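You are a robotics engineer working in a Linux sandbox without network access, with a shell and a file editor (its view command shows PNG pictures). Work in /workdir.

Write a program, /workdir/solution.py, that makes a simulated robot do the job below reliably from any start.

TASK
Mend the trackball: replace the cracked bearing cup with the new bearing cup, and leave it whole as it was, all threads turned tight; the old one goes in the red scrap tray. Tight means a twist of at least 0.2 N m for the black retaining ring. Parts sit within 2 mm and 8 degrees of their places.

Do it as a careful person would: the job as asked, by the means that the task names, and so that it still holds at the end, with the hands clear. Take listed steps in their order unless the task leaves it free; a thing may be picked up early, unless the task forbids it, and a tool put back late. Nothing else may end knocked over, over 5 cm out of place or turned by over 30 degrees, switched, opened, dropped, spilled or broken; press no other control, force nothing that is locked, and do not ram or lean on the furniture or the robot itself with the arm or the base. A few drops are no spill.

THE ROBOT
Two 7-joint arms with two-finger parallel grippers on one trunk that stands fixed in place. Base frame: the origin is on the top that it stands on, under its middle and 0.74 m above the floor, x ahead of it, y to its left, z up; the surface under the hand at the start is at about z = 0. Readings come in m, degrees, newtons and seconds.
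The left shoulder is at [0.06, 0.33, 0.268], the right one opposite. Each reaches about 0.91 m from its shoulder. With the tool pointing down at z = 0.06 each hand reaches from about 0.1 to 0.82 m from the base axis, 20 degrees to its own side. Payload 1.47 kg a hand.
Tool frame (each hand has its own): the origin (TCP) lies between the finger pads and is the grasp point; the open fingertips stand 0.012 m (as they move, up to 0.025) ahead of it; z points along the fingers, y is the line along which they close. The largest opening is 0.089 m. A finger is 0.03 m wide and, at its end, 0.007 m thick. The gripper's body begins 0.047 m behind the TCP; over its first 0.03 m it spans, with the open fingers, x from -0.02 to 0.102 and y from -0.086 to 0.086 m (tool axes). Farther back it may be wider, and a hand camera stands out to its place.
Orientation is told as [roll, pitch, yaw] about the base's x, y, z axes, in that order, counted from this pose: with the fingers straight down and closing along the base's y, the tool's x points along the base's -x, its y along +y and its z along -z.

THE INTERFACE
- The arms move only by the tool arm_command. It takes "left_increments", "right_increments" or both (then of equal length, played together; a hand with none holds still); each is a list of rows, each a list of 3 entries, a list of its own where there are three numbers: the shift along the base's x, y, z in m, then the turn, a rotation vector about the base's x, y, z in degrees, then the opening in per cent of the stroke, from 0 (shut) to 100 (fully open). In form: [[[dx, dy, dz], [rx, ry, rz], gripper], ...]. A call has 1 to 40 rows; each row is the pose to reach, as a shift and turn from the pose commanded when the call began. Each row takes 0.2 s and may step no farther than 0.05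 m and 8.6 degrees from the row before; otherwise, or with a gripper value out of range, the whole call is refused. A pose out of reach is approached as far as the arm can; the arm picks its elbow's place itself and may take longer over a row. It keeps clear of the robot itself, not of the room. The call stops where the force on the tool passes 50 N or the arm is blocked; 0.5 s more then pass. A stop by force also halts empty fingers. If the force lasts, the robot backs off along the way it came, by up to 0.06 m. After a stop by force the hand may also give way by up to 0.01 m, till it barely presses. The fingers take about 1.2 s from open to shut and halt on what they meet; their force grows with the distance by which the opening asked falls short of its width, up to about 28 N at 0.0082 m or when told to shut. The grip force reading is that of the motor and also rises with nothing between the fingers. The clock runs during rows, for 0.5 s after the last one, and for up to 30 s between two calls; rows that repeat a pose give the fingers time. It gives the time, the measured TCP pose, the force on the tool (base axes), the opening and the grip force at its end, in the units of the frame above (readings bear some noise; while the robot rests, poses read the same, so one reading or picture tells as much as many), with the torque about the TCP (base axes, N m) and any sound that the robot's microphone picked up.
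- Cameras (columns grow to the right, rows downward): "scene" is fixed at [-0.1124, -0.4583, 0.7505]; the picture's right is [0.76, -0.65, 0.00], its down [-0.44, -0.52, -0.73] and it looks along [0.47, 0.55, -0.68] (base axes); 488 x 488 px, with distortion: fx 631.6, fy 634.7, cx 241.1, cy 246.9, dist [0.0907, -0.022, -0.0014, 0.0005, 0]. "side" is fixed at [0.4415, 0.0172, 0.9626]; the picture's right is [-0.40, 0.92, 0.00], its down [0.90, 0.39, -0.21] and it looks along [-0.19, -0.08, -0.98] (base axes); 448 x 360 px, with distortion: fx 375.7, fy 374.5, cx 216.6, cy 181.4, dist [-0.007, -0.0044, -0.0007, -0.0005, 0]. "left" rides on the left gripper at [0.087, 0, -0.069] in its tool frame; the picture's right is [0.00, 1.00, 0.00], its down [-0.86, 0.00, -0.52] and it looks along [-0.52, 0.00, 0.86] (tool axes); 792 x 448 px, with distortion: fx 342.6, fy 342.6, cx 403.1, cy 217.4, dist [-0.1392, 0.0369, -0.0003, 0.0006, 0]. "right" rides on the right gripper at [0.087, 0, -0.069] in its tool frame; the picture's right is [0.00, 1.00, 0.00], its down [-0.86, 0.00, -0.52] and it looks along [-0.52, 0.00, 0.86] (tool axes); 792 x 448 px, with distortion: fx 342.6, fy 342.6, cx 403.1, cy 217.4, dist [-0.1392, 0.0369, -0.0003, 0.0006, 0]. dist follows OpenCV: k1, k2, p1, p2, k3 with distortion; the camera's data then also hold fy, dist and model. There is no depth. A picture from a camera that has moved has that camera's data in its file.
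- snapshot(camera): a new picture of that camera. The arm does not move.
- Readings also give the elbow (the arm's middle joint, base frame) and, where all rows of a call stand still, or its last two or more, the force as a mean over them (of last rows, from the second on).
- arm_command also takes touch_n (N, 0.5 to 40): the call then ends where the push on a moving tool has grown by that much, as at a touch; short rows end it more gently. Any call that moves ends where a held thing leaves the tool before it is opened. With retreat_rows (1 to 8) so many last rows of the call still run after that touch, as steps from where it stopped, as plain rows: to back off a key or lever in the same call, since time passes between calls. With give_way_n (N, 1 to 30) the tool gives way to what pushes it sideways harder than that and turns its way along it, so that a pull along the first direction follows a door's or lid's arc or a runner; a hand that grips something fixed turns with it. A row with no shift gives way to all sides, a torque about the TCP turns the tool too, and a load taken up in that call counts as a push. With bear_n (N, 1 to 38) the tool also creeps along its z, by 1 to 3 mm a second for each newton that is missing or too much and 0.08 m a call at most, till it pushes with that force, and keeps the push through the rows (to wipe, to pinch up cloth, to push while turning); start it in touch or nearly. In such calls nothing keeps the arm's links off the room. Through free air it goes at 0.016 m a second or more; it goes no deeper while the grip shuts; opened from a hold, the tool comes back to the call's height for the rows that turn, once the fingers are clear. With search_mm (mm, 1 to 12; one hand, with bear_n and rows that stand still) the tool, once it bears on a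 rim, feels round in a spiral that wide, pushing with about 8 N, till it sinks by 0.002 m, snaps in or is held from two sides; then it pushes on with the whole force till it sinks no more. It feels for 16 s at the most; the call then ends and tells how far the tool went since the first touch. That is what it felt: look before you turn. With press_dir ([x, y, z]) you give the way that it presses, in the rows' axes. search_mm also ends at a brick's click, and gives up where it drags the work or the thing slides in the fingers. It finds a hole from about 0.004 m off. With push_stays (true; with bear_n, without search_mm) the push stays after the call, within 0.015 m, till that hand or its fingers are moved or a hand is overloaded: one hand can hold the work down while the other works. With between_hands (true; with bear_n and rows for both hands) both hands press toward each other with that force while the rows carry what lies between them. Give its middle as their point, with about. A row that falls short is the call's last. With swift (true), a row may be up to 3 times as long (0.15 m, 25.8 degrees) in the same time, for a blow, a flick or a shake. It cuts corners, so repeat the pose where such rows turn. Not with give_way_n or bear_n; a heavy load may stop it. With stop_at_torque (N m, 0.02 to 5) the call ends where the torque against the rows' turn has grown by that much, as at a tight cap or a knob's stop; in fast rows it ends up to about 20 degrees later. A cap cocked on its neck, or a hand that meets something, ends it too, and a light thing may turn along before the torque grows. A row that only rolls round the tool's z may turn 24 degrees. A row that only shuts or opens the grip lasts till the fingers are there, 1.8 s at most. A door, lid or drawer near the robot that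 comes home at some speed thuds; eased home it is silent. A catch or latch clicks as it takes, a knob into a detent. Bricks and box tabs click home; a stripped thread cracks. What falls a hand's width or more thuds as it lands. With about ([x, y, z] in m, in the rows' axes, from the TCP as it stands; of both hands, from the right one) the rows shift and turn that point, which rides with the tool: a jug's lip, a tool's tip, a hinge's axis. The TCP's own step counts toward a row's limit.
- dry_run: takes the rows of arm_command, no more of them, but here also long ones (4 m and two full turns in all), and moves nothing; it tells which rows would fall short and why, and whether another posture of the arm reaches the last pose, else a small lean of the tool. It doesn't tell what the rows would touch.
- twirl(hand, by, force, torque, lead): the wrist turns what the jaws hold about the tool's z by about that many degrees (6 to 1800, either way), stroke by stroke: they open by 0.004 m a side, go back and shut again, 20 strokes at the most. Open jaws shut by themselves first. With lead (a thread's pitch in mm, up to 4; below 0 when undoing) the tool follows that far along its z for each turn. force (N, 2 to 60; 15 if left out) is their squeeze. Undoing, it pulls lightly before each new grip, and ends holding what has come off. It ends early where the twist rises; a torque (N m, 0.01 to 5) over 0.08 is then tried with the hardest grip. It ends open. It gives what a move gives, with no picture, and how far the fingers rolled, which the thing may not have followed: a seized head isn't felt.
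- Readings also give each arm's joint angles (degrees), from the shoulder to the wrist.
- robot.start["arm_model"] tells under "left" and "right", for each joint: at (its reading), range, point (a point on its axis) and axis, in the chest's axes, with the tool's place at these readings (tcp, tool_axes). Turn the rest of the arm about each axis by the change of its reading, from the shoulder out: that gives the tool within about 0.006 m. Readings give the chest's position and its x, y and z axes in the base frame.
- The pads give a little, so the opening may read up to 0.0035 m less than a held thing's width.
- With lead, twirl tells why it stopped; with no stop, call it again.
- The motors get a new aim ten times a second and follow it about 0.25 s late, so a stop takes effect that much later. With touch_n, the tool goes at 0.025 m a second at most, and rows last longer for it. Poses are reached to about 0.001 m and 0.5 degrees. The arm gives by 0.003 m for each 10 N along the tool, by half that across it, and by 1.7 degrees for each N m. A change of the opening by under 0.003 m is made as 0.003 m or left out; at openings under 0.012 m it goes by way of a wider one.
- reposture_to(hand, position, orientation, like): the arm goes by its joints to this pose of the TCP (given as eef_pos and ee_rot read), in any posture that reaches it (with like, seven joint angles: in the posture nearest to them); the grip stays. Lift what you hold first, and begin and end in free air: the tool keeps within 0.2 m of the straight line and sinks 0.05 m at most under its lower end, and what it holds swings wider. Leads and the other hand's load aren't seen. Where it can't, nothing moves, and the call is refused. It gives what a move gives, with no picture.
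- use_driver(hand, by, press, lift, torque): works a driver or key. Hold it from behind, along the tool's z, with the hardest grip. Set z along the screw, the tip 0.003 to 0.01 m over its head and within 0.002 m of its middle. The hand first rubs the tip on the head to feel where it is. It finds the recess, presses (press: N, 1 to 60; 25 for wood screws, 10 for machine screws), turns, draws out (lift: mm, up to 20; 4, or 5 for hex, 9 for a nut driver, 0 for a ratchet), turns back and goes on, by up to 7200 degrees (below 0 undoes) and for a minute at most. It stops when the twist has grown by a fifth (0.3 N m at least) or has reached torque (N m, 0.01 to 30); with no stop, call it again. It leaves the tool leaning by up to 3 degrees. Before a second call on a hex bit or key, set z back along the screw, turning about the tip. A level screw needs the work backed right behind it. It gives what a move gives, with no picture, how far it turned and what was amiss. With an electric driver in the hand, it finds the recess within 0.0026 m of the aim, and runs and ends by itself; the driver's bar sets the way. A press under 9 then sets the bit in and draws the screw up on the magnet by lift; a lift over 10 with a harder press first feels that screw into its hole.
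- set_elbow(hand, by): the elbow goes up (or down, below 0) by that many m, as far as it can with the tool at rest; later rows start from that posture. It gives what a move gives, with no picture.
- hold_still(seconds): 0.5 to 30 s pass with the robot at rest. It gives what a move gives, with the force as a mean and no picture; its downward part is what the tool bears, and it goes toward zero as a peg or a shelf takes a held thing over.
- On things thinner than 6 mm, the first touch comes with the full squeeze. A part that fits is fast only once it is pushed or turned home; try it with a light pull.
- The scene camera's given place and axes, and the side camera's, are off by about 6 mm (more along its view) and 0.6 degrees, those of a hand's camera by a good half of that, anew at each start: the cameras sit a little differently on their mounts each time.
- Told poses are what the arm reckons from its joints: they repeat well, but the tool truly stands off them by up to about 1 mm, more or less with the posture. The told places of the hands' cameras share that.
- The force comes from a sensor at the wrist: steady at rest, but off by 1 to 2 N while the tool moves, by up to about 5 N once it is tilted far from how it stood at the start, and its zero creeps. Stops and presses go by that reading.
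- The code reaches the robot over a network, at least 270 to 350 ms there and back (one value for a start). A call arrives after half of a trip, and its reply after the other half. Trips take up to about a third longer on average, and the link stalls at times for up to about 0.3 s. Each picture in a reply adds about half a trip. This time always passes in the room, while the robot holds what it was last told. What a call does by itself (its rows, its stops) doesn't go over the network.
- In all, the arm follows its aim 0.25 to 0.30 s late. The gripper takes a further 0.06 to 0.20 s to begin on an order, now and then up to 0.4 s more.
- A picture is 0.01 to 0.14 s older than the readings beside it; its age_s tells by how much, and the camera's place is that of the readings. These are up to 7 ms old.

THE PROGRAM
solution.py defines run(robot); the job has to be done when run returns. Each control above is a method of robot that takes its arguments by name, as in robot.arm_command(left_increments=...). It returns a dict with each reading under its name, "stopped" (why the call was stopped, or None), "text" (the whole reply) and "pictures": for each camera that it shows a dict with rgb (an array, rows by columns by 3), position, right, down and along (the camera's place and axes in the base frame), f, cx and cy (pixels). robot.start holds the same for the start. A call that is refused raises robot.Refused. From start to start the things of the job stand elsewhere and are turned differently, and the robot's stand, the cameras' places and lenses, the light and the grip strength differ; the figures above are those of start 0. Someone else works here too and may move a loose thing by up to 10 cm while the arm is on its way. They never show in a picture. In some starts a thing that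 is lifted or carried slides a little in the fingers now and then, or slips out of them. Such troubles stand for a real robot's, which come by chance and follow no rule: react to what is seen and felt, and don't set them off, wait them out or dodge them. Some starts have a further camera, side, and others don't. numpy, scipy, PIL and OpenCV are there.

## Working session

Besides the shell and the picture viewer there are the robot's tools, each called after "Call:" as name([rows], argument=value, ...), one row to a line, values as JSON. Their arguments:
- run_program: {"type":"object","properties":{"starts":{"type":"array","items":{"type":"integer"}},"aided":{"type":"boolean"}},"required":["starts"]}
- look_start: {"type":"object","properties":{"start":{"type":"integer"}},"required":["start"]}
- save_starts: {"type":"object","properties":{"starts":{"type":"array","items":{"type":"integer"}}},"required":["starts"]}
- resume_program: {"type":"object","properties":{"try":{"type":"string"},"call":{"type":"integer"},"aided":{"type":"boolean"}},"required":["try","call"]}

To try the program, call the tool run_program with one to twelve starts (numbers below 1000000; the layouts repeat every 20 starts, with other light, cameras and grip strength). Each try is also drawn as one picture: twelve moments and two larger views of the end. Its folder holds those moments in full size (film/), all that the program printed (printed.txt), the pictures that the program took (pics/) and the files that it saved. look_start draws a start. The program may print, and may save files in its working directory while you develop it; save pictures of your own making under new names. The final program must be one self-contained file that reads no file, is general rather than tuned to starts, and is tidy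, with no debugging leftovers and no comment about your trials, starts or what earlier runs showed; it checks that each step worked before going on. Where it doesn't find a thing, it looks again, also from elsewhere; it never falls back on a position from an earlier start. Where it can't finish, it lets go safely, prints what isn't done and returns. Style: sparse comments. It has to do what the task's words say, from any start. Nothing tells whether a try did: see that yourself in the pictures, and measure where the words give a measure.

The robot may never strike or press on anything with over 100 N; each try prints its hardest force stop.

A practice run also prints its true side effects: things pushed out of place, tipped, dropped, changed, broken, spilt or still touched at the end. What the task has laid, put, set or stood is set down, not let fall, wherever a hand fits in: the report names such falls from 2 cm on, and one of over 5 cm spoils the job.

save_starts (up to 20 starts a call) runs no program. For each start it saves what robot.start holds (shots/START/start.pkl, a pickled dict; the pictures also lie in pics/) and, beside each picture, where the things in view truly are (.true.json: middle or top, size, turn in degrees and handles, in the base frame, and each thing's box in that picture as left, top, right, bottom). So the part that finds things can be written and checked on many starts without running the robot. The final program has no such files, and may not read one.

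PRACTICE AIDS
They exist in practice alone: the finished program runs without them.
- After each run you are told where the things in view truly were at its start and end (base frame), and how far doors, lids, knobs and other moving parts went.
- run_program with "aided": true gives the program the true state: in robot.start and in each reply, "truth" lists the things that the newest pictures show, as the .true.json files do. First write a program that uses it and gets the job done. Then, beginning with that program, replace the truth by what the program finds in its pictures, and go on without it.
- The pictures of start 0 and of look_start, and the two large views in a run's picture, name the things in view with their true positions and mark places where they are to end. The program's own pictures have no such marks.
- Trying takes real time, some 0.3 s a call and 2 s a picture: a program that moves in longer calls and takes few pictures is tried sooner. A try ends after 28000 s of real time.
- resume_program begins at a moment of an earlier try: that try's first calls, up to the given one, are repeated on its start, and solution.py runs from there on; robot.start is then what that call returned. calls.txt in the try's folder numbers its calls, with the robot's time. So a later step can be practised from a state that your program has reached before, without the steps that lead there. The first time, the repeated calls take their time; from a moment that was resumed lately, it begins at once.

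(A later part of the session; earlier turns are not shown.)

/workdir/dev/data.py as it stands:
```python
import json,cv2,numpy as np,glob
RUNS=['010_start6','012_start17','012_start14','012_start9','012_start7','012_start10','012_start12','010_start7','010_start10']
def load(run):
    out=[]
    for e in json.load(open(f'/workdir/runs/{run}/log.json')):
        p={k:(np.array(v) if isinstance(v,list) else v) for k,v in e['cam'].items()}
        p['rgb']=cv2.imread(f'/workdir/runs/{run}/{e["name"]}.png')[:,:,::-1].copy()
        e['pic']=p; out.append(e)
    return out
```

```bash
cd /workdir; cat > dev/f.sh <<'EOF'
#!/bin/sh
cut -c1-${2:-330} $1/out.txt | sed -e 's/arm_c  //' -e 's/, /,/g' -e 's/ J\[[^]]*\]//' -e 's/stopped in row . (right hand): the force on the tool changed.*/TOUCH/' -e "s/'hand': 'right',//" -e 's/; the commanded pose.*//'
EOF
chmod +x dev/f.sh; dev/f.sh runs/019_start30 | sed -n '/INJECT new/,$p' | head -52
```

```text
INJECT new cup 0.0062 -0.0036
> grasp new cup Pose([0.3275,-0.0185,0.0169] tilt [-0.0,0.0] q 0.87)
  #107 t179.1 p[0.3276,-0.0182,0.0693] r[0.2,0.2,0.0] F[0.1,0.1,0.3] w0.05 g0.0
  #108 arm_c {'touch_n': 5} t181.1 p[0.3268,-0.0182,0.0449] r[0.2,0.2,0.0] F[0.5,0.1,0.4] w0.05 g0.2
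  #109 t183.3 p[0.3268,-0.0182,0.0451] r[0.2,0.2,0.0] F[0.3,0.1,0.6] w0.0416 g26.8
> press_home 0 [-36.76,83.24]
> set_down [0.245,0.2003,0.0345] [-36.76,83.24]
  #110 t185.2 p[0.3277,-0.0184,0.0899] r[0.2,0.1,0.0] F[0.0,-0.1,0.0] w0.0416 g27.2
  #112 t188.1 p[0.2451,0.2006,0.0906] r[0.1,0.3,-36.8] F[-0.1,-0.2,0.1] w0.0416 g26.6
  #113 t189.4 p[0.2454,0.2003,0.0792] r[-0.4,-0.2,-36.8] F[0.1,-0.2,0.2] w0.0416 g27.4
  #114 arm_c {'touch_n': 3} t190.9 p[0.2452,0.2004,0.0722] r[-0.3,-0.2,-36.8] F[0.2,-0.1,0.7] w0.0416 g27.1 TOUCH
= set_down -> 0.0102
  #115 arm_c {'bear_n': 8,'search_mm': 5} t203.8 p[0.2478,0.1978,0.0667] r[0.3,0.4,-39.2] F[1.3,-0.5,1.0] w0.0409 g24.5 the right tool went since the first touch: [0.0023,-0.003,-0.0052] stopped in row 3 (right hand): it sank and bears again,or is held from two sides
  #116 arm_c {'bear_n': 6} t205.7 p[0.2475,0.1982,0.0669] r[0.3,0.5,-39.1] F[0.4,-2.5,4.6] w0.0409 g24.9
= press_home -> 0.0049
  #117 t207.7 p[0.2474,0.1982,0.0669] r[0.3,0.4,-39.2] F[0.0,0.2,0.2] w0.0511 g0.1
  #118 t209.2 p[0.247,0.1979,0.098] r[0.3,0.4,-39.2] F[0.0,-0.2,0.2] w0.0511 g0.1
  #120 t211.5 p[0.2809,0.2009,0.0996] r[-0.1,0.3,0.0] F[-0.1,-0.1,0.4] w0.0511 g0.1
  #121 SNAP new=([0.245,0.2,0.042],-89.0,26)
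= locate new cup -> None
!!! Setback the new cup does not sit right
> recover
  #122 t215.7 p[0.2807,0.2008,0.0995] r[-0.1,0.3,-0.1] F[-0.1,-0.2,0.4] w0.0592 g0.1
> fit_new_cup
  #124 t217.2 p[0.2801,0.201,0.1003] r[0.0,-0.4,-0.1] F[-0.5,0.0,0.2] w0.0592 g0.0
  #125 SNAP
> find new cup
  #127 t220.2 p[0.2397,0.1598,0.29] r[0.2,0.0,0.4] F[0.2,-0.1,0.3] w0.0592 g0.1
  #128 set_e {'by': 0.15} t221.3 p[0.2398,0.1599,0.29] r[0.2,0.0,0.4] F[0.1,0.0,0.4] w0.0592 g0.1 right hand out of reach,approached as far as the arm can: row 1
  #129 SNAP
= tray -> [[0.202,-0.0057,0.014],[0.112,0.086],90]
= search [Pose([0.245,0.2003,0.0405] tilt [0.0,0.0] q 0.48),Pose([0.211,0.1943,0.0105] tilt [0.0,0.0] q 0.36),Pose([0.289,0.0843,0.0205] tilt [0.0,0.0] q 0.35)]
= search [Pose([0.253,0.2023,0.0205] tilt [23.0,0.0] q 0.53),Pose([0.211,0.1603,0.0205] tilt [0.0,23.0] q 0.38),Pose([0.443,0.1363,0.0405] tilt [-23.0,0.0] q 0.38)]
  #131 t240.1 p[0.288,0.2026,0.0998] r[-0.1,0.2,0.0] F[0.2,0.4,0.4] w0.0592 g0.0
  #132 SNAP
= locate new cup -> None
  #134 t244.7 p[0.2461,0.16,0.0998] r[0.0,0.1,-0.1] F[0.2,0.0,0.3] w0.0592 g0.1
  #135 SNAP
= locate new cup -> None
  #137 t249.1 p[0.3293,0.0306,0.2903] r[-0.1,-0.2,0.0] F[-0.2,0.2,0.2] w0.0592 g0.1
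  #138 SNAP
= tray -> None
= search [Pose([0.289,0.0883,0.0105] tilt [0.0,0.0] q 0.65),Pose([0.245,0.2043,0.0405] tilt [0.0,0.0] q 0.45),Pose([0.249,0.1783,0.0405] tilt [0.0,0.0] q 0.36)]
  #140 t254.3 p[0.3243,0.0886,0.0996] r[-0.2,-0.2,0.0] F[0.0,0.1,0.5] w0.0592 g0.1
  #141 SNAP
= locate new cup -> None
= search [Pose([0.289,0.0923,0.0105] tilt [0.0,-23.0] q 0.61),Pose([0.247,0.2143,0.0205] tilt [23.0,0.0] q 0.51),Pose([0.445,0.0463,0.0405] tilt [-23.0,0.0] q 0.37)]
  #143 t265.3 p[0.3245,0.0922,0.0994] r[0.1,0.1,0.0] F[0.0,-0.2,0.1] w0.0592 g0.1
  #144 SNAP
= locate new cup -> None
  #146 t268.8 p[0.2816,0.2147,0.1] r[0.1,0.2,0.0] F[0.2,0.1,0.2] w0.0592 g0.3
  #147 SNAP
```

```bash
cd /workdir; for s in 27 44 45 46 47; do echo == $s; dev/f.sh runs/019_start$s 400 | sed -n '/fit_new_cup/,$p' | grep -E "INJECT|search_mm|= set_down|= press_home|twirl|!!!|ballcheck|SNAP.*(new|ball|ring)=|locate" | cut -c1-260; done
```

```text
== 27
= locate new cup -> Pose([0.3126,-0.1212,0.0205] tilt [-0.0,-0.0] q 0.84)
INJECT new cup 0.0063 0.0008
= set_down -> 0.0135
  #107 arm_c {'bear_n': 8,'search_mm': 5} t205.8 p[0.2471,0.0003,0.0726] r[0.3,0.2,14.8] F[1.0,-0.5,7.7] w0.0405 g27.5 the right tool went since the first touch: [0.0027,-0.0002,-0.0025]
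= press_home -> 0.0106
!!! Setback the new cup does not go in
= set_down -> -0.0012
  #118 SNAP new=([0.293,-0.198,0.021],135.0,0)
= locate new cup -> Pose([0.2914,-0.1978,0.0205] tilt [-0.0,0.0] q 0.84)
= locate new cup -> Pose([0.2917,-0.1978,0.0205] tilt [-0.0,-0.0] q 0.80)
= set_down -> 0.0004
= press_home -> 0.0003
  #139 SNAP new=([0.244,0.0,0.035],150.0,0)
= locate new cup -> Pose([0.2434,-0.0003,0.0345] tilt [-0.0,-0.0] q 0.71)
= locate ball -> Pose([0.2845,0.1244,0.029] tilt [0.0,0.0] q 0.90)
INJECT ball -0.0035 0.001
  #152 SNAP new=([0.245,0.0,0.035],150.0,1) ball=([0.248,0.0,0.051],-94.0,48)
= ballcheck [Pose([0.2496,0.0004,0.049] tilt [0.0,0.0] q 0.70)]
  #156 SNAP new=([0.244,0.0,0.035],150.0,0) ball=([0.243,-0.001,0.051],-94.0,49)
= ballcheck [Pose([0.2456,-0.002,0.049] tilt [0.0,0.0] q 0.75)]
= set_down -> 0.0035
  #161 SNAP new=([0.245,0.0,0.035],150.0,0) ball=([0.245,0.0,0.049],-94.0,65)
= locate ball -> Pose([0.245,-0.0007,0.049] tilt [0.0,0.0] q 0.57)
= locate retaining ring -> Pose([0.2704,0.1943,0.023] tilt [-0.0,-0.0] q 0.88)
INJECT retaining ring 0.0061 -0.0008
= set_down -> 0.012
  #176 arm_c {'bear_n': 8,'search_mm': 5} t302.4 p[0.2463,-0.0,0.0557] r[-0.9,-0.6,0.6] F[0.3,0.1,0.4] w0.0584 g26.8 the right tool went since the first touch: [0.0006,-0.0001,-0.0052] stopped in row 3 (right hand): it sank and bears again,or is held from two 
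= press_home -> -0.0004
  #178 twirl {'by': 1080,'force': 30,'torque': 0.4,'lead': np.float64(2.0)} t321.8 p[0.2443,0.0002,0.0537] r[-0.9,-0.7,-40.7] F[0.0,0.3,-0.3] w0.072 g0.0 fingers rolled: 82.0 strokes: 2 stopped: the twist at the wrist rose to the torque asked for
  #183 SNAP new=([0.244,0.0,0.035],149.0,0) ball=([0.244,0.0,0.049],-87.0,82) ring=([0.245,0.0,0.046],-16.0,0) house=([0.245,0.0,0.024],-90.0,0)
= locate retaining ring -> Pose([0.2443,-0.0006,0.0454] tilt [0.0,0.0] q 0.74)
!!! Setback the ring is not tight on its thread
= locate retaining ring -> Pose([0.2442,-0.0002,0.0454] tilt [0.0,0.0] q 0.73)
  #192 twirl {'by': -720,'force': 30,'torque': 1.0,'lead': np.float64(-2.0)} t355.8 p[0.2449,-0.0,0.0654] r[-0.3,0.2,30.1] F[0.1,0.4,-0.4] w0.0564 g27.1 fingers rolled: -210.0 strokes: 2 stopped: it has come off its thread and is still held
= set_down -> 0.0044
= press_home -> 0.0028
  #199 twirl {'by': 1080,'force': 30,'torque': 0.4,'lead': np.float64(2.0)} t405.9 p[0.2443,-0.0007,0.0552] r[0.5,-0.1,-152.2] F[-0.1,0.4,-0.2] w0.0704 g0.1 fingers rolled: 564.0 strokes: 5 stopped: the twist at the wrist rose to the torque asked for
  #205 SNAP new=([0.245,0.0,0.035],150.0,0) ball=([0.245,0.0,0.049],-87.0,83) ring=([0.245,0.0,0.043],-32.0,0)
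= locate retaining ring -> Pose([0.2442,-0.0008,0.043] tilt [-0.0,0.0] q 0.76)
= locate cracked cup -> Pose([0.2145,-0.1815,0.0245] tilt [-0.0,0.0] q 0.79)
== 44
  #102 SNAP ring=([0.324,0.003,0.023],92.0,0)
= locate new cup -> Pose([0.2847,-0.0583,0.0205] tilt [-0.0,0.0] q 0.89)
INJECT new cup -0.0045 -0.0033
= set_down -> 0.0092
  #112 arm_c {'bear_n': 8,'search_mm': 5} t196.1 p[0.2395,0.15,0.0612] r[0.0,0.8,0.9] F[-0.2,-0.5,0.4] w0.0421 g26.2 the right tool went since the first touch: [-0.0045,-0.002,-0.01] stopped in row 3 (right hand): it sank and bears again,or is held from two si
= press_home -> -0.0008
  #118 SNAP new=([0.245,0.15,0.035],-89.0,0)
= locate new cup -> Pose([0.2452,0.1506,0.0345] tilt [-0.0,0.0] q 0.75)
= locate ball -> Pose([0.2849,0.2759,0.029] tilt [0.0,0.0] q 1.00)
INJECT ball 0.0053 -0.0025
  #131 SNAP new=([0.244,0.15,0.036],-89.0,5) ball=([0.239,0.15,0.053],-96.0,23)
= ballcheck [Pose([0.2423,0.1518,0.049] tilt [0.0,0.0] q 0.81)]
= set_down -> 0.002
  #136 SNAP new=([0.245,0.15,0.035],-90.0,0) ball=([0.245,0.15,0.049],-99.0,41)
= locate ball -> Pose([0.2458,0.1505,0.049] tilt [0.0,0.0] q 0.72)
= locate retaining ring -> Pose([0.3236,0.003,0.023] tilt [0.0,-0.0] q 0.59)
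= locate retaining ring -> Pose([0.3234,0.0031,0.023] tilt [0.0,-0.0] q 0.97)
INJECT retaining ring -0.0056 -0.0031
= set_down -> 0.0109
  #154 arm_c {'bear_n': 8,'search_mm': 5} t254.1 p[0.2389,0.1502,0.0541] r[-0.1,0.4,-0.1] F[0.1,-0.2,0.7] w0.0585 g26.2 the right tool went since the first touch: [-0.0047,-0.0005,-0.0052] stopped in row 3 (right hand): it sank and bears again,or is held from 
= press_home -> -0.0019
  #156 twirl {'by': 1080,'force': 30,'torque': 0.4,'lead': np.float64(2.0)} t308.1 p[0.2442,0.15,0.0549] r[0.5,0.4,-134.3] F[0.3,0.0,0.1] w0.0728 g0.0 fingers rolled: 533.0 strokes: 6 stopped: the twist at the wrist rose to the torque asked for
  #161 SNAP new=([0.245,0.151,0.035],-91.0,0) ball=([0.245,0.151,0.049],-101.0,47) ring=([0.245,0.15,0.043],-89.0,0) house=([0.245,0.15,0.024],-91.0,0)
= locate retaining ring -> Pose([0.2447,0.1508,0.043] tilt [-0.0,0.0] q 0.79)
= locate cracked cup -> Pose([0.1926,-0.056,0.0245] tilt [-0.0,0.0] q 0.72)
== 45
= locate new cup -> Pose([0.3014,-0.0598,0.0205] tilt [-0.0,-0.0] q 0.83)
INJECT new cup -0.0089 -0.0022
= set_down -> 0.0111
  #112 arm_c {'bear_n': 8,'search_mm': 5} t211.9 p[0.2485,0.0937,0.0729] r[0.3,-0.1,-48.5] F[2.7,0.5,8.2] w0.0403 g27.4 the right tool went since the first touch: [0.004,-0.007,0.0001]
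= press_home -> 0.011
!!! Setback the new cup does not go in
= set_down -> -0.0022
  #123 SNAP new=([0.308,-0.137,0.021],-46.0,0)
= locate new cup -> Pose([0.3079,-0.1363,0.0205] tilt [-0.0,-0.0] q 0.83)
= locate new cup -> Pose([0.3075,-0.1363,0.0205] tilt [-0.0,-0.0] q 0.86)
= set_down -> 0.0003
= press_home -> 0.0002
  #144 SNAP new=([0.245,0.1,0.035],-91.0,0)
= locate new cup -> Pose([0.244,0.1005,0.0345] tilt [-0.0,-0.0] q 0.79)
= locate ball -> Pose([0.2849,0.2251,0.029] tilt [0.0,0.0] q 0.97)
INJECT ball 0.0047 -0.0001
  #157 SNAP new=([0.244,0.1,0.036],-91.0,5) ball=([0.239,0.1,0.053],-89.0,8)
= ballcheck [Pose([0.2423,0.1004,0.049] tilt [0.0,0.0] q 0.90)]
= set_down -> 0.0045
  #162 SNAP new=([0.245,0.1,0.035],-91.0,0) ball=([0.245,0.1,0.049],-92.0,39)
= locate ball -> Pose([0.2453,0.1,0.049] tilt [0.0,0.0] q 0.70)
= locate retaining ring -> Pose([0.2713,0.2951,0.023] tilt [0.0,-0.0] q 0.94)
INJECT retaining ring -0.0055 -0.0006
= set_down -> 0.0059
  #177 arm_c {'bear_n': 8,'search_mm': 5} t311.9 p[0.2402,0.0999,0.0569] r[-0.6,-0.7,-0.6] F[-0.3,-0.2,0.3] w0.0584 g27.1 the right tool went since the first touch: [-0.0035,-0.0008,-0.0039] stopped in row 3 (right hand): it sank and bears again,or is held fro
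= press_home -> 0.0009
  #179 twirl {'by': 1080,'force': 30,'torque': 0.4,'lead': np.float64(2.0)} t355.1 p[0.245,0.1007,0.0551] r[1.2,-0.5,-134.4] F[0.1,0.0,-0.1] w0.0728 g0.1 fingers rolled: 501.0 strokes: 5 stopped: the twist at the wrist rose to the torque asked for
  #184 SNAP ball=([0.245,0.1,0.049],-96.0,40) ring=([0.245,0.1,0.043],-90.0,0) house=([0.245,0.1,0.024],-90.0,0)
= locate retaining ring -> Pose([0.2443,0.0997,0.043] tilt [-0.0,-0.0] q 0.71)
= locate cracked cup -> Pose([0.2048,-0.1039,0.0245] tilt [-0.0,-0.0] q 0.74)
== 46
= locate new cup -> Pose([0.4294,-0.0277,0.0173] tilt [24.0,0.0] q 0.80)
INJECT new cup -0.0049 -0.0012
= set_down -> 0.0058
  #119 SNAP new=([0.272,0.203,0.021],-178.0,0)
= locate new cup -> Pose([0.2721,0.2035,0.0205] tilt [-0.0,-0.0] q 0.88)
= locate new cup -> Pose([0.2725,0.2038,0.0205] tilt [-0.0,0.0] q 0.88)
= set_down -> 0.0107
  #132 arm_c {'bear_n': 8,'search_mm': 5} t261.6 p[0.2959,0.0505,0.0615] r[0.4,-0.1,-31.2] F[0.0,1.3,5.1] w0.042 g27.3 the right tool went since the first touch: [-0.0003,-0.0003,-0.0006]
= press_home -> -0.0005
  #138 SNAP new=([0.295,0.05,0.035],152.0,0)
= locate new cup -> Pose([0.2957,0.0509,0.0345] tilt [-0.0,0.0] q 0.82)
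= locate ball -> Pose([0.336,0.1757,0.029] tilt [0.0,0.0] q 0.98)
INJECT ball -0.0049 -0.0012
  #151 SNAP new=([0.296,0.05,0.035],153.0,2) ball=([0.299,0.05,0.052],-92.0,6)
= ballcheck [Pose([0.3073,0.0513,0.049] tilt [0.0,0.0] q 0.71)]
  #155 SNAP new=([0.294,0.05,0.037],152.0,8) ball=([0.289,0.05,0.054],-92.0,8)
= ballcheck [Pose([0.2969,0.0513,0.049] tilt [0.0,0.0] q 0.77)]
= set_down -> 0.0038
  #160 SNAP new=([0.295,0.05,0.035],152.0,0) ball=([0.295,0.05,0.049],-91.0,37)
= locate ball -> Pose([0.2977,0.0505,0.049] tilt [0.0,0.0] q 0.67)
!!! Setback the ball does not sit right
= locate ball -> Pose([0.2977,0.0505,0.049] tilt [0.0,0.0] q 0.65)
  #174 SNAP ball=([0.295,0.05,0.049],-92.0,37)
= ballcheck [Pose([0.2993,0.0513,0.049] tilt [0.0,0.0] q 0.72)]
  #178 SNAP new=([0.294,0.05,0.035],152.0,2) ball=([0.291,0.05,0.052],-92.0,39)
= ballcheck [Pose([0.2961,0.0505,0.049] tilt [0.0,0.0] q 0.78)]
= set_down -> 0.0037
  #183 SNAP new=([0.294,0.05,0.035],152.0,0) ball=([0.294,0.05,0.049],-93.0,59)
= locate ball -> Pose([0.2965,0.0512,0.049] tilt [0.0,0.0] q 0.63)
= locate retaining ring -> Pose([0.3675,-0.0596,0.023] tilt [0.0,-0.0] q 0.82)
INJECT retaining ring -0.0064 -0.0031
= set_down -> 0.0113
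  #198 arm_c {'bear_n': 8,'search_mm': 5} t355.6 p[0.2919,0.0512,0.0577] r[-0.2,0.4,-2.3] F[-0.2,-0.4,0.7] w0.0584 g27.9 the right tool went since the first touch: [-0.0038,-0.0004,-0.0068] stopped in row 3 (right hand): it sank and bears again,or is held from
= press_home -> 0.0016
  #200 twirl {'by': 1080,'force': 30,'torque': 0.4,'lead': np.float64(2.0)} t398.9 p[0.2952,0.0503,0.0549] r[0.2,-0.2,-178.2] F[0.5,0.1,-0.2] w0.0728 g0.0 fingers rolled: 569.0 strokes: 5 stopped: the twist at the wrist rose to the torque asked for
  #206 SNAP new=([0.296,0.05,0.035],152.0,0) ball=([0.296,0.05,0.049],-97.0,45) ring=([0.295,0.05,0.043],-103.0,0) house=([0.295,0.05,0.024],-91.0,0)
= locate retaining ring -> Pose([0.2959,0.0507,0.043] tilt [-0.0,0.0] q 0.75)
= locate cracked cup -> Pose([0.2766,-0.0919,0.0245] tilt [-0.0,0.0] q 0.82)
== 47
= locate new cup -> Pose([0.3145,-0.1208,0.0205] tilt [-0.0,-0.0] q 0.88)
INJECT new cup -0.0044 0.0002
= set_down -> 0.0129
  #112 arm_c {'bear_n': 8,'search_mm': 5} t206.9 p[0.2401,-0.0014,0.0638] r[0.1,0.0,12.9] F[-0.3,0.1,1.4] w0.0404 g27.8 the right tool went since the first touch: [-0.0051,-0.0021,-0.0114] stopped in row 3 (right hand): it sank and bears again,or is held from 
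= press_home -> 0.0015
  #118 SNAP new=([0.246,0.0,0.035],148.0,0)
= locate new cup -> Pose([0.2458,0.0004,0.0345] tilt [-0.0,0.0] q 0.74)
= locate ball -> Pose([0.2855,0.1254,0.029] tilt [0.0,0.0] q 1.00)
INJECT ball -0.0071 -0.0024
  #131 SNAP new=([0.246,0.0,0.036],149.0,5) ball=([0.251,0.0,0.053],-81.0,21)
= ballcheck [Pose([0.2598,0.0005,0.049] tilt [0.0,0.0] q 0.66)]
  #135 SNAP new=([0.244,0.0,0.038],149.0,10) ball=([0.238,0.0,0.054],-81.0,21)
= ballcheck [Pose([0.2454,0.0005,0.049] tilt [0.0,0.0] q 0.71)]
= set_down -> 0.0031
  #140 SNAP new=([0.246,0.0,0.035],149.0,0) ball=([0.246,0.0,0.049],-79.0,41)
= locate ball -> Pose([0.2468,0.0003,0.049] tilt [0.0,0.0] q 0.72)
= locate retaining ring -> Pose([0.2728,0.1953,0.023] tilt [0.0,-0.0] q 0.97)
INJECT retaining ring -0.0073 -0.0025
= set_down -> 0.0115
  #155 arm_c {'bear_n': 8,'search_mm': 5} t273.6 p[0.2386,-0.0002,0.0557] r[0.4,-0.6,-1.5] F[0.4,0.7,0.7] w0.0584 g27.3 the right tool went since the first touch: [-0.0062,-0.0005,-0.007] stopped in row 3 (right hand): it sank and bears again,or is held from t
= press_home -> -0.0003
  #157 twirl {'by': 1080,'force': 30,'torque': 0.4,'lead': np.float64(2.0)} t316.7 p[0.2449,0.0002,0.055] r[0.6,0.3,-141.1] F[0.1,0.3,0.3] w0.0728 g0.1 fingers rolled: 539.0 strokes: 5 stopped: the twist at the wrist rose to the torque asked for
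  #162 SNAP new=([0.245,0.0,0.035],149.0,0) ball=([0.245,0.0,0.049],-75.0,29) ring=([0.245,0.0,0.043],-97.0,0) house=([0.245,0.0,0.024],-91.0,0)
= locate retaining ring -> Pose([0.2456,0.0002,0.043] tilt [-0.0,0.0] q 0.82)
= locate cracked cup -> Pose([0.2013,-0.1834,0.0245] tilt [-0.0,0.0] q 0.80)
```

```bash
cd /workdir; ls runs/012_start17/ | tr '\n' ' '; ls dev; ls runs/019_start30/pics | tr '\n' ' '; cat dev/mont.py dev/crop.py
```

```text
calls.txt film film.png k00_survey0.png k01_survey.png k02_cal.png k03_cal.png k04_cal.png k05_cal.png k06_cal.png k07_cal.png k08_cal.png k09_ringgrip.png k10_ringheld.png k11_ringheld.png k12_ringdown.png k13_rest.png k14_ballview.png k15_ballabove.png k16_ballaround.png k17_ballgrip.png k18_ballheld.png k19_ballrestover.png k20_ballrestdone.png k21_tray.png k22_oldview.png k23_oldabove.png k24_oldaround.png k25_oldgrip.png k26_oldheld.png k27_oldtrayover.png k28_oldtraydone.png k29_empty.png k30_survey.png k31_newview.png k32_newabove.png k33_newaround.png k34_newgrip.png k35_newheld.png k36_newinover.png k37_newinseated.png k38_newindone.png k39_newinview.png k40_ball2view.png k41_ball2above.png k42_ball2around.png k43_ball2grip.png k44_ball2held.png k45_ballinover.png k46_ballindone.png k47_ringview.png k48_ringabove.png k49_ringaround.png k50_ringgrip.png k51_ringheld.png k52_ringonover.png k53_ringonseated.png k54_end.png k55_survey.png log.json out.txt pics printed.txt solution.py aided1.py
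an1.py
an2.py
an3.py
build.sh
core.py
core_v1.py
crop.py
data.py
f.sh
geo.py
hooks.py
inj_slide.py
lib0.py
mont.py
mounts.npy
mounts.pkl
ov.py
t_bead.py
t_cal.py
t_col.py
t_fit.py
t_hand.py
t_wide.py
vision.py
000_left.json 000_left.png 000_right.json 000_right.png 000_scene.json 000_scene.png 000_side.json 000_side.png 007_right.json 007_right.png 011_right.json 011_right.png 015_right.json 015_right.png 019_right.json 019_right.png 022_right.json 022_right.png 026_right.json 026_right.png 032_right.json 032_right.png 039_right.json 039_right.png 043_right.json 043_right.png 046_right.json 046_right.png 068_right.json 068_right.png 071_right.json 071_right.png 083_right.json 083_right.png 089_right.json 089_right.png 095_right.json 095_right.png 099_right.json 099_right.png 115_right.json 115_right.png 118_right.json 118_right.png 122_right.json 122_right.png 125_right.json 125_right.png 143_right.json 143_right.png 148_right.json 148_right.png 152_right.json 152_right.png 156_right.json 156_right.png 159_right.json 159_right.png 162_right.json 162_right.png 166_right.json 166_right.png 169_right.json 169_right.png 173_right.json 173_right.png 183_right.json 183_right.png 188_right.json 188_right.png 191_right.json 191_right.png 195_right.json 195_right.png 198_right.json 198_right.png 202_right.json 202_right.png 206_right.json 206_right.png 209_right.json 209_right.png 212_right.json 212_right.png 223_right.json 223_right.png 227_right.json 227_right.png 230_right.json 230_right.png 234_right.json 234_right.png 237_right.json 237_right.png 241_right.json 241_right.png 245_right.json 245_right.png 249_right.json 249_right.png 252_right.json 252_right.png 262_right.json 262_right.png 265_right.json 265_right.png 269_right.json 269_right.png 272_right.json 272_right.png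 275_right.json 275_right.png 279_right.json 279_right.png 282_right.json 282_right.png 285_right.json 285_right.png 288_right.json 288_right.png import sys,cv2,numpy as np
# usage: mont.py out cols scale files...
out,cols,sc=sys.argv[1],int(sys.argv[2]),float(sys.argv[3])
ims=[]
for f in sys.argv[4:]:
    im=cv2.imread(f); im=cv2.resize(im,None,fx=sc,fy=sc,interpolation=cv2.INTER_CUBIC if sc>1 else cv2.INTER_AREA)
    cv2.putText(im,'/'.join(f.split('/')[-3::2])[-30:],(5,18),0,0.5,(0,255,255),1); ims.append(im)
h=max(i.shape[0] for i in ims); w=max(i.shape[1] for i in ims)
ims=[cv2.copyMakeBorder(i,0,h-i.shape[0],0,w-i.shape[1],0) for i in ims]
while len(ims)%cols: ims.append(np.zeros_like(ims[0]))
cv2.imwrite(out,np.vstack([np.hstack(ims[i:i+cols]) for i in range(0,len(ims),cols)]))
import sys,cv2,numpy as np
out,cols,sc=sys.argv[1],int(sys.argv[2]),float(sys.argv[3]); x0,y0,x1,y1=map(int,sys.argv[4].split(','))
ims=[]
for f in sys.argv[5:]:
    im=cv2.imread(f)[y0:y1,x0:x1]; im=cv2.resize(im,None,fx=sc,fy=sc,interpolation=cv2.INTER_CUBIC if sc>1 else cv2.INTER_AREA)
    cv2.putText(im,f.replace('runs/','').replace('start','s')[-30:-4],(5,14),0,0.45,(0,255,255),1); ims.append(im)
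while len(ims)%cols: ims.append(np.zeros_like(ims[0]))
cv2.imwrite(out,np.vstack([np.hstack(ims[i:i+cols]) for i in range(0,len(ims),cols)]))
```

```bash
cd /workdir; python3 dev/crop.py v/a.png 4 1.25 260,110,550,370 runs/012_start17/k3[67]_*.png runs/012_start17/k5[123]_*.png runs/012_start14/k*newinover.png runs/012_start14/k*ringonover.png runs/012_start9/k*ringonover.png runs/012_start10/k*ringonover.png runs/019_start30/pics/115_right.png runs/019_start30/pics/125_right.png runs/012_start17/k45*.png; cat dev/t_hand.py
```

```text
from data import *; from vision import *
import time,sys,pickle
np.set_printoptions(suppress=True,linewidth=200)
RING,BALL,OLD,NEW,HOUSE='black retaining ring','red ball','cracked bearing cup','new bearing cup','trackball housing'
MM=pickle.load(open('mounts.pkl','rb'))
rng=np.random.default_rng(0)
rows={}
for run in RUNS[:5]:
    D=load(run); m,he=MM[run]
    for e in D:
        T=e['truth']; tag=e['tag']
        if not tag.endswith(('held','over','around')): continue
        n={'ri':RING,'ba':BALL,'ol':OLD,'ne':NEW}[tag[:2]]; arcs={RING:RING_ARCS,BALL:BALL_ARCS}.get(n,CUP_ARCS)
        v=View(e['pic'],m); c=np.array(T[n]['centre'])+he
        s=v.search(arcs,c+np.r_[rng.uniform(-.002,.002,2),0],0.006,0.001)[0]
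        p=v.refine(arcs,s); q=v.refine(arcs,s,rise=0.005,lean=0.1 if n!=BALL else 1e-5)
        rows.setdefault(tag,[]).append(f"{run[4:]:8s} s {s.quality:.2f} fixed {np.round((p.centre-c)*1000,1)} q {p.quality:.2f}  free {np.round((q.centre-c)*1000,1)} q {q.quality:.2f} tilt {np.round(np.degrees(np.arcsin(q.axis[:2])))} {T[n]['tilt']}")
for k in rows: print(k); print('   '+'\n   '.join(rows[k]))[ WARN:0@0.123] global loadsave.cpp:275 findDecoder imread_('runs/012_start10/k*ringonover.png'): can't open/read file: check file path/integrity
Traceback (most recent call last):
  File "/workdir/dev/crop.py", line 5, in <module>
    im=cv2.imread(f)[y0:y1,x0:x1]; im=cv2.resize(im,None,fx=sc,fy=sc,interpolation=cv2.INTER_CUBIC if sc>1 else cv2.INTER_AREA)
       ~~~~~~~~~~~~~^^^^^^^^^^^^^
TypeError: 'NoneType' object is not subscriptable
```

View /workdir/v/a.png

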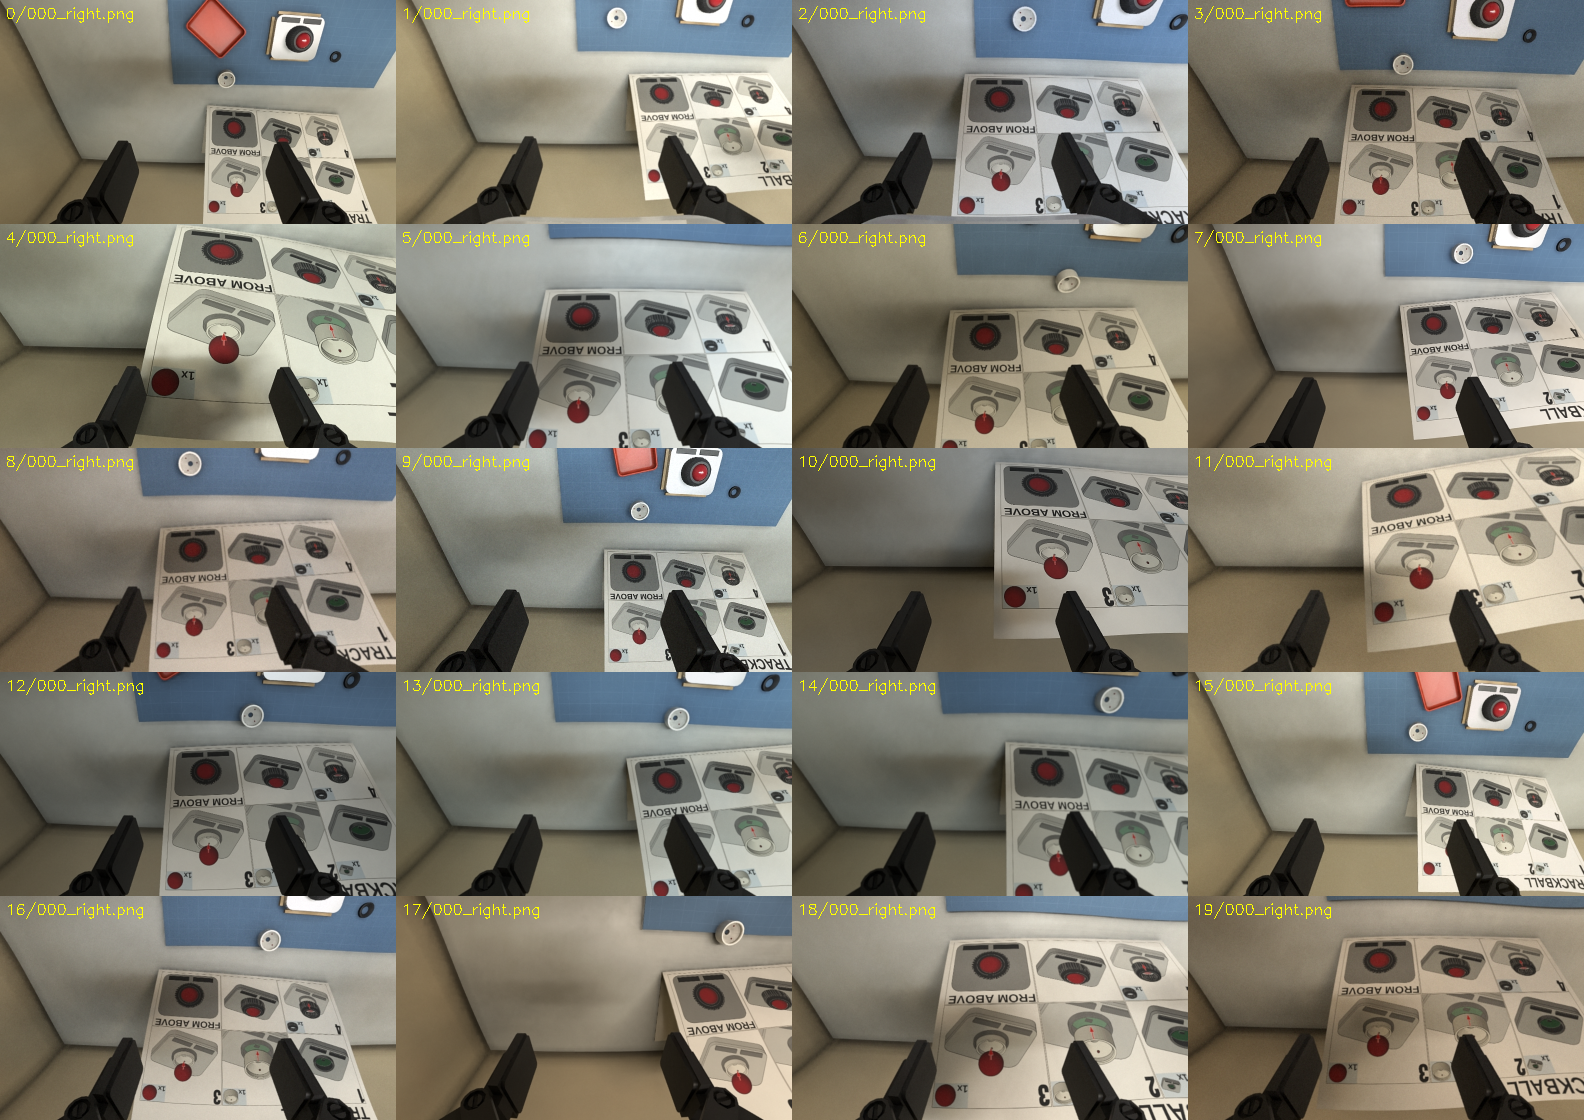

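```bash
cd /workdir; python3 dev/crop.py v/b.png 4 1.25 260,110,550,370 runs/012_start17/k3[67]_*.png runs/012_start17/k5[123]_*.png runs/012_start14/k*newinover.png runs/012_start14/k*ringonover.png runs/012_start9/k*ringonover.png runs/010_start6/k*ringonover.png runs/019_start30/pics/115_right.png runs/019_start30/pics/125_right.png runs/012_start17/k45*.png
```

```text
(no output)
```

View /workdir/v/b.png

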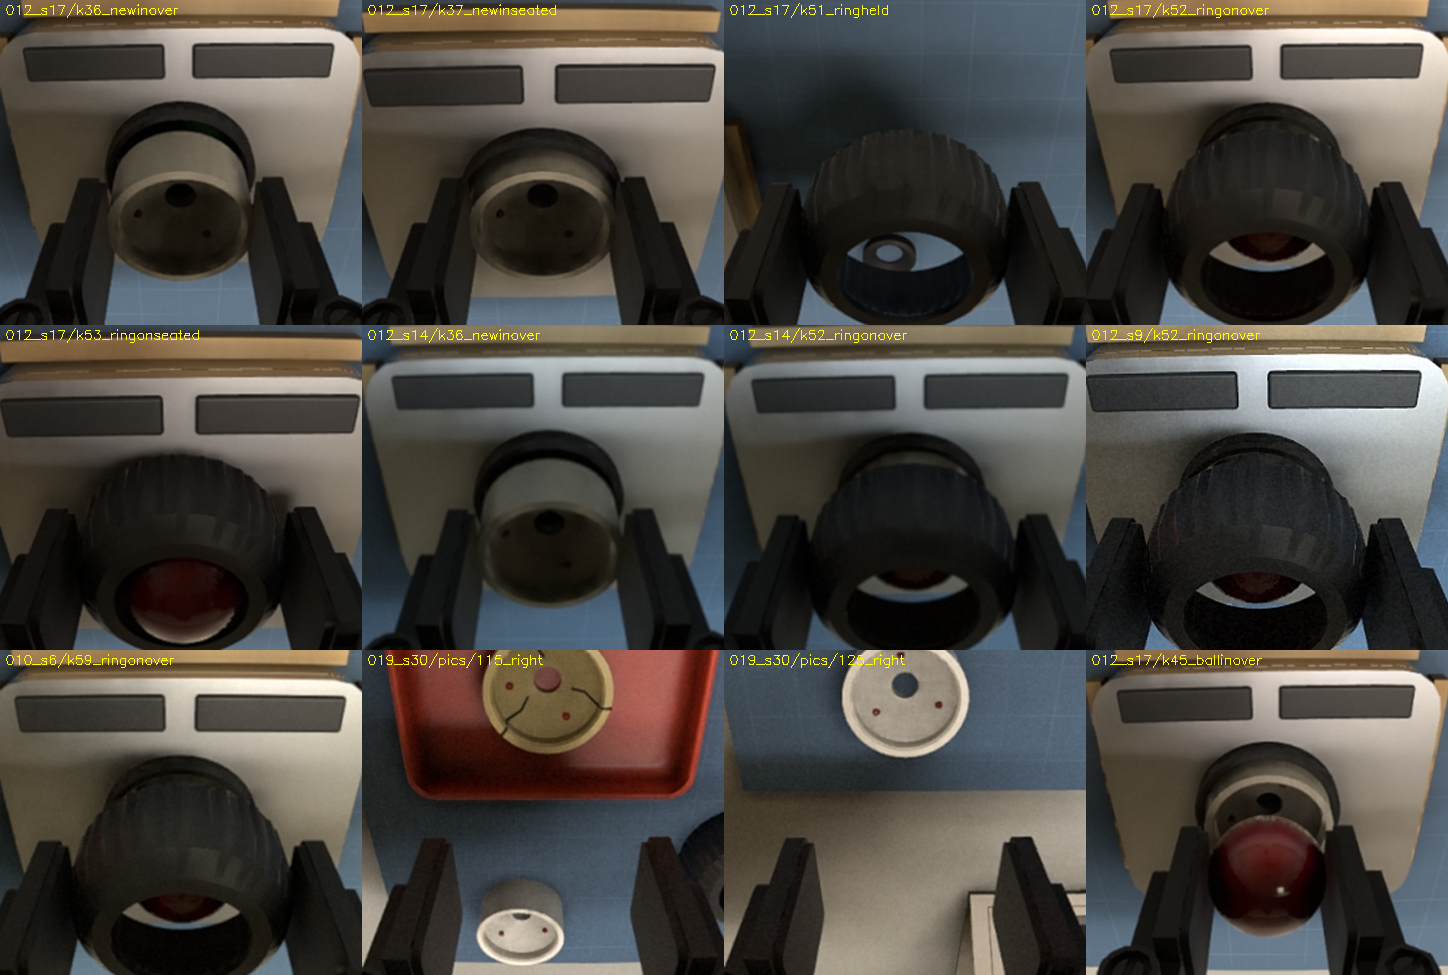

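```bash
cd /workdir; python3 dev/crop.py v/b.png 3 1.6 260,0,550,240 runs/019_start30/pics/143_right.png runs/019_start30/pics/156_right.png runs/019_start30/pics/152_right.png; dev/f.sh runs/019_start30 400 | grep -B3 -A1 '!!! Setback a place' | head -24
```

```text
  #151 DRY [0.088 0.106 0.19 ] 0 right hand would fall short: row 1 (row 1: the arm is stretched; short by 0.06 m and 0.0 degrees; no clear posture reaches the last pose from here; it does with the tool turned by [30.0,0.0,0.0] degrees about the base axes)
  #152 DRY [0.088 0.106 0.19 ] 0 right hand would fall short: row 2 (row 2: the arm is stretched; short by 0.056 m and 0.0 degrees; no clear posture reaches the last pose from here; it does with the tool turned by [30.0,0.0,0.0] degrees about the base axes)
  #153 DRY [0.088 0.106 0.19 ] 0 right hand would fall short: row 2 (row 2: the arm is stretched; short by 0.178 m and 0.0 degrees; no clear posture reaches the last pose from here; it does with the tool turned by [30.0,0.0,0.0] degrees about the base axes)
!!! Setback a place is out of reach
> recover
--
  #187 DRY [0.091 0.118 0.19 ] 0 right hand would fall short: row 1 (row 1: the arm is stretched; short by 0.058 m and 0.0 degrees; no clear posture reaches the last pose from here; it does with the tool turned by [30.0,0.0,0.0] degrees about the base axes)
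  #188 DRY [0.091 0.118 0.19 ] 0 right hand would fall short: row 2 (row 2: the arm is stretched; short by 0.055 m and 0.0 degrees; no clear posture reaches the last pose from here; it does with the tool turned by [30.0,0.0,0.0] degrees about the base axes)
  #189 DRY [0.091 0.118 0.19 ] 0 right hand would fall short: row 2 (row 2: the arm is stretched; short by 0.167 m and 0.0 degrees; no clear posture reaches the last pose from here; it does with the tool turned by [30.0,0.0,0.0] degrees about the base axes)
!!! Setback a place is out of reach
> recover
--
  #224 DRY [0.09  0.116 0.19 ] 0 right hand would fall short: row 1 (row 1: the arm is stretched; short by 0.059 m and 0.0 degrees; no clear posture reaches the last pose from here; it does with the tool turned by [30.0,0.0,0.0] degrees about the base axes)
  #225 DRY [0.09  0.116 0.19 ] 0 right hand would fall short: row 2 (row 2: the arm is stretched; short by 0.056 m and 0.0 degrees; no clear posture reaches the last pose from here; it does with the tool turned by [30.0,0.0,0.0] degrees about the base axes)
  #226 DRY [0.09  0.116 0.19 ] 0 right hand would fall short: row 2 (row 2: the arm is stretched; short by 0.179 m and 0.0 degrees; no clear posture reaches the last pose from here; it does with the tool turned by [30.0,0.0,0.0] degrees about the base axes)
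!!! Setback a place is out of reach
> recover
--
  #258 DRY [0.09  0.118 0.19 ] 0 right hand would fall short: row 1 (row 1: the arm is stretched; short by 0.059 m and 0.0 degrees; no clear posture reaches the last pose from here; it does with the tool turned by [30.0,0.0,0.0] degrees about the base axes)
  #259 DRY [0.09  0.118 0.19 ] 0 right hand would fall short: row 2 (row 2: the arm is stretched; short by 0.055 m and 0.0 degrees; no clear posture reaches the last pose from here; it does with the tool turned by [30.0,0.0,0.0] degrees about the base axes)
  #260 DRY [0.09  0.118 0.19 ] 0 right hand would fall short: row 2 (row 2: the arm is stretched; short by 0.179 m and 0.0 degrees; no clear posture reaches the last pose from here; it does with the tool turned by [30.0,0.0,0.0] degrees about the base axes)
!!! Setback a place is out of reach
> recover
```

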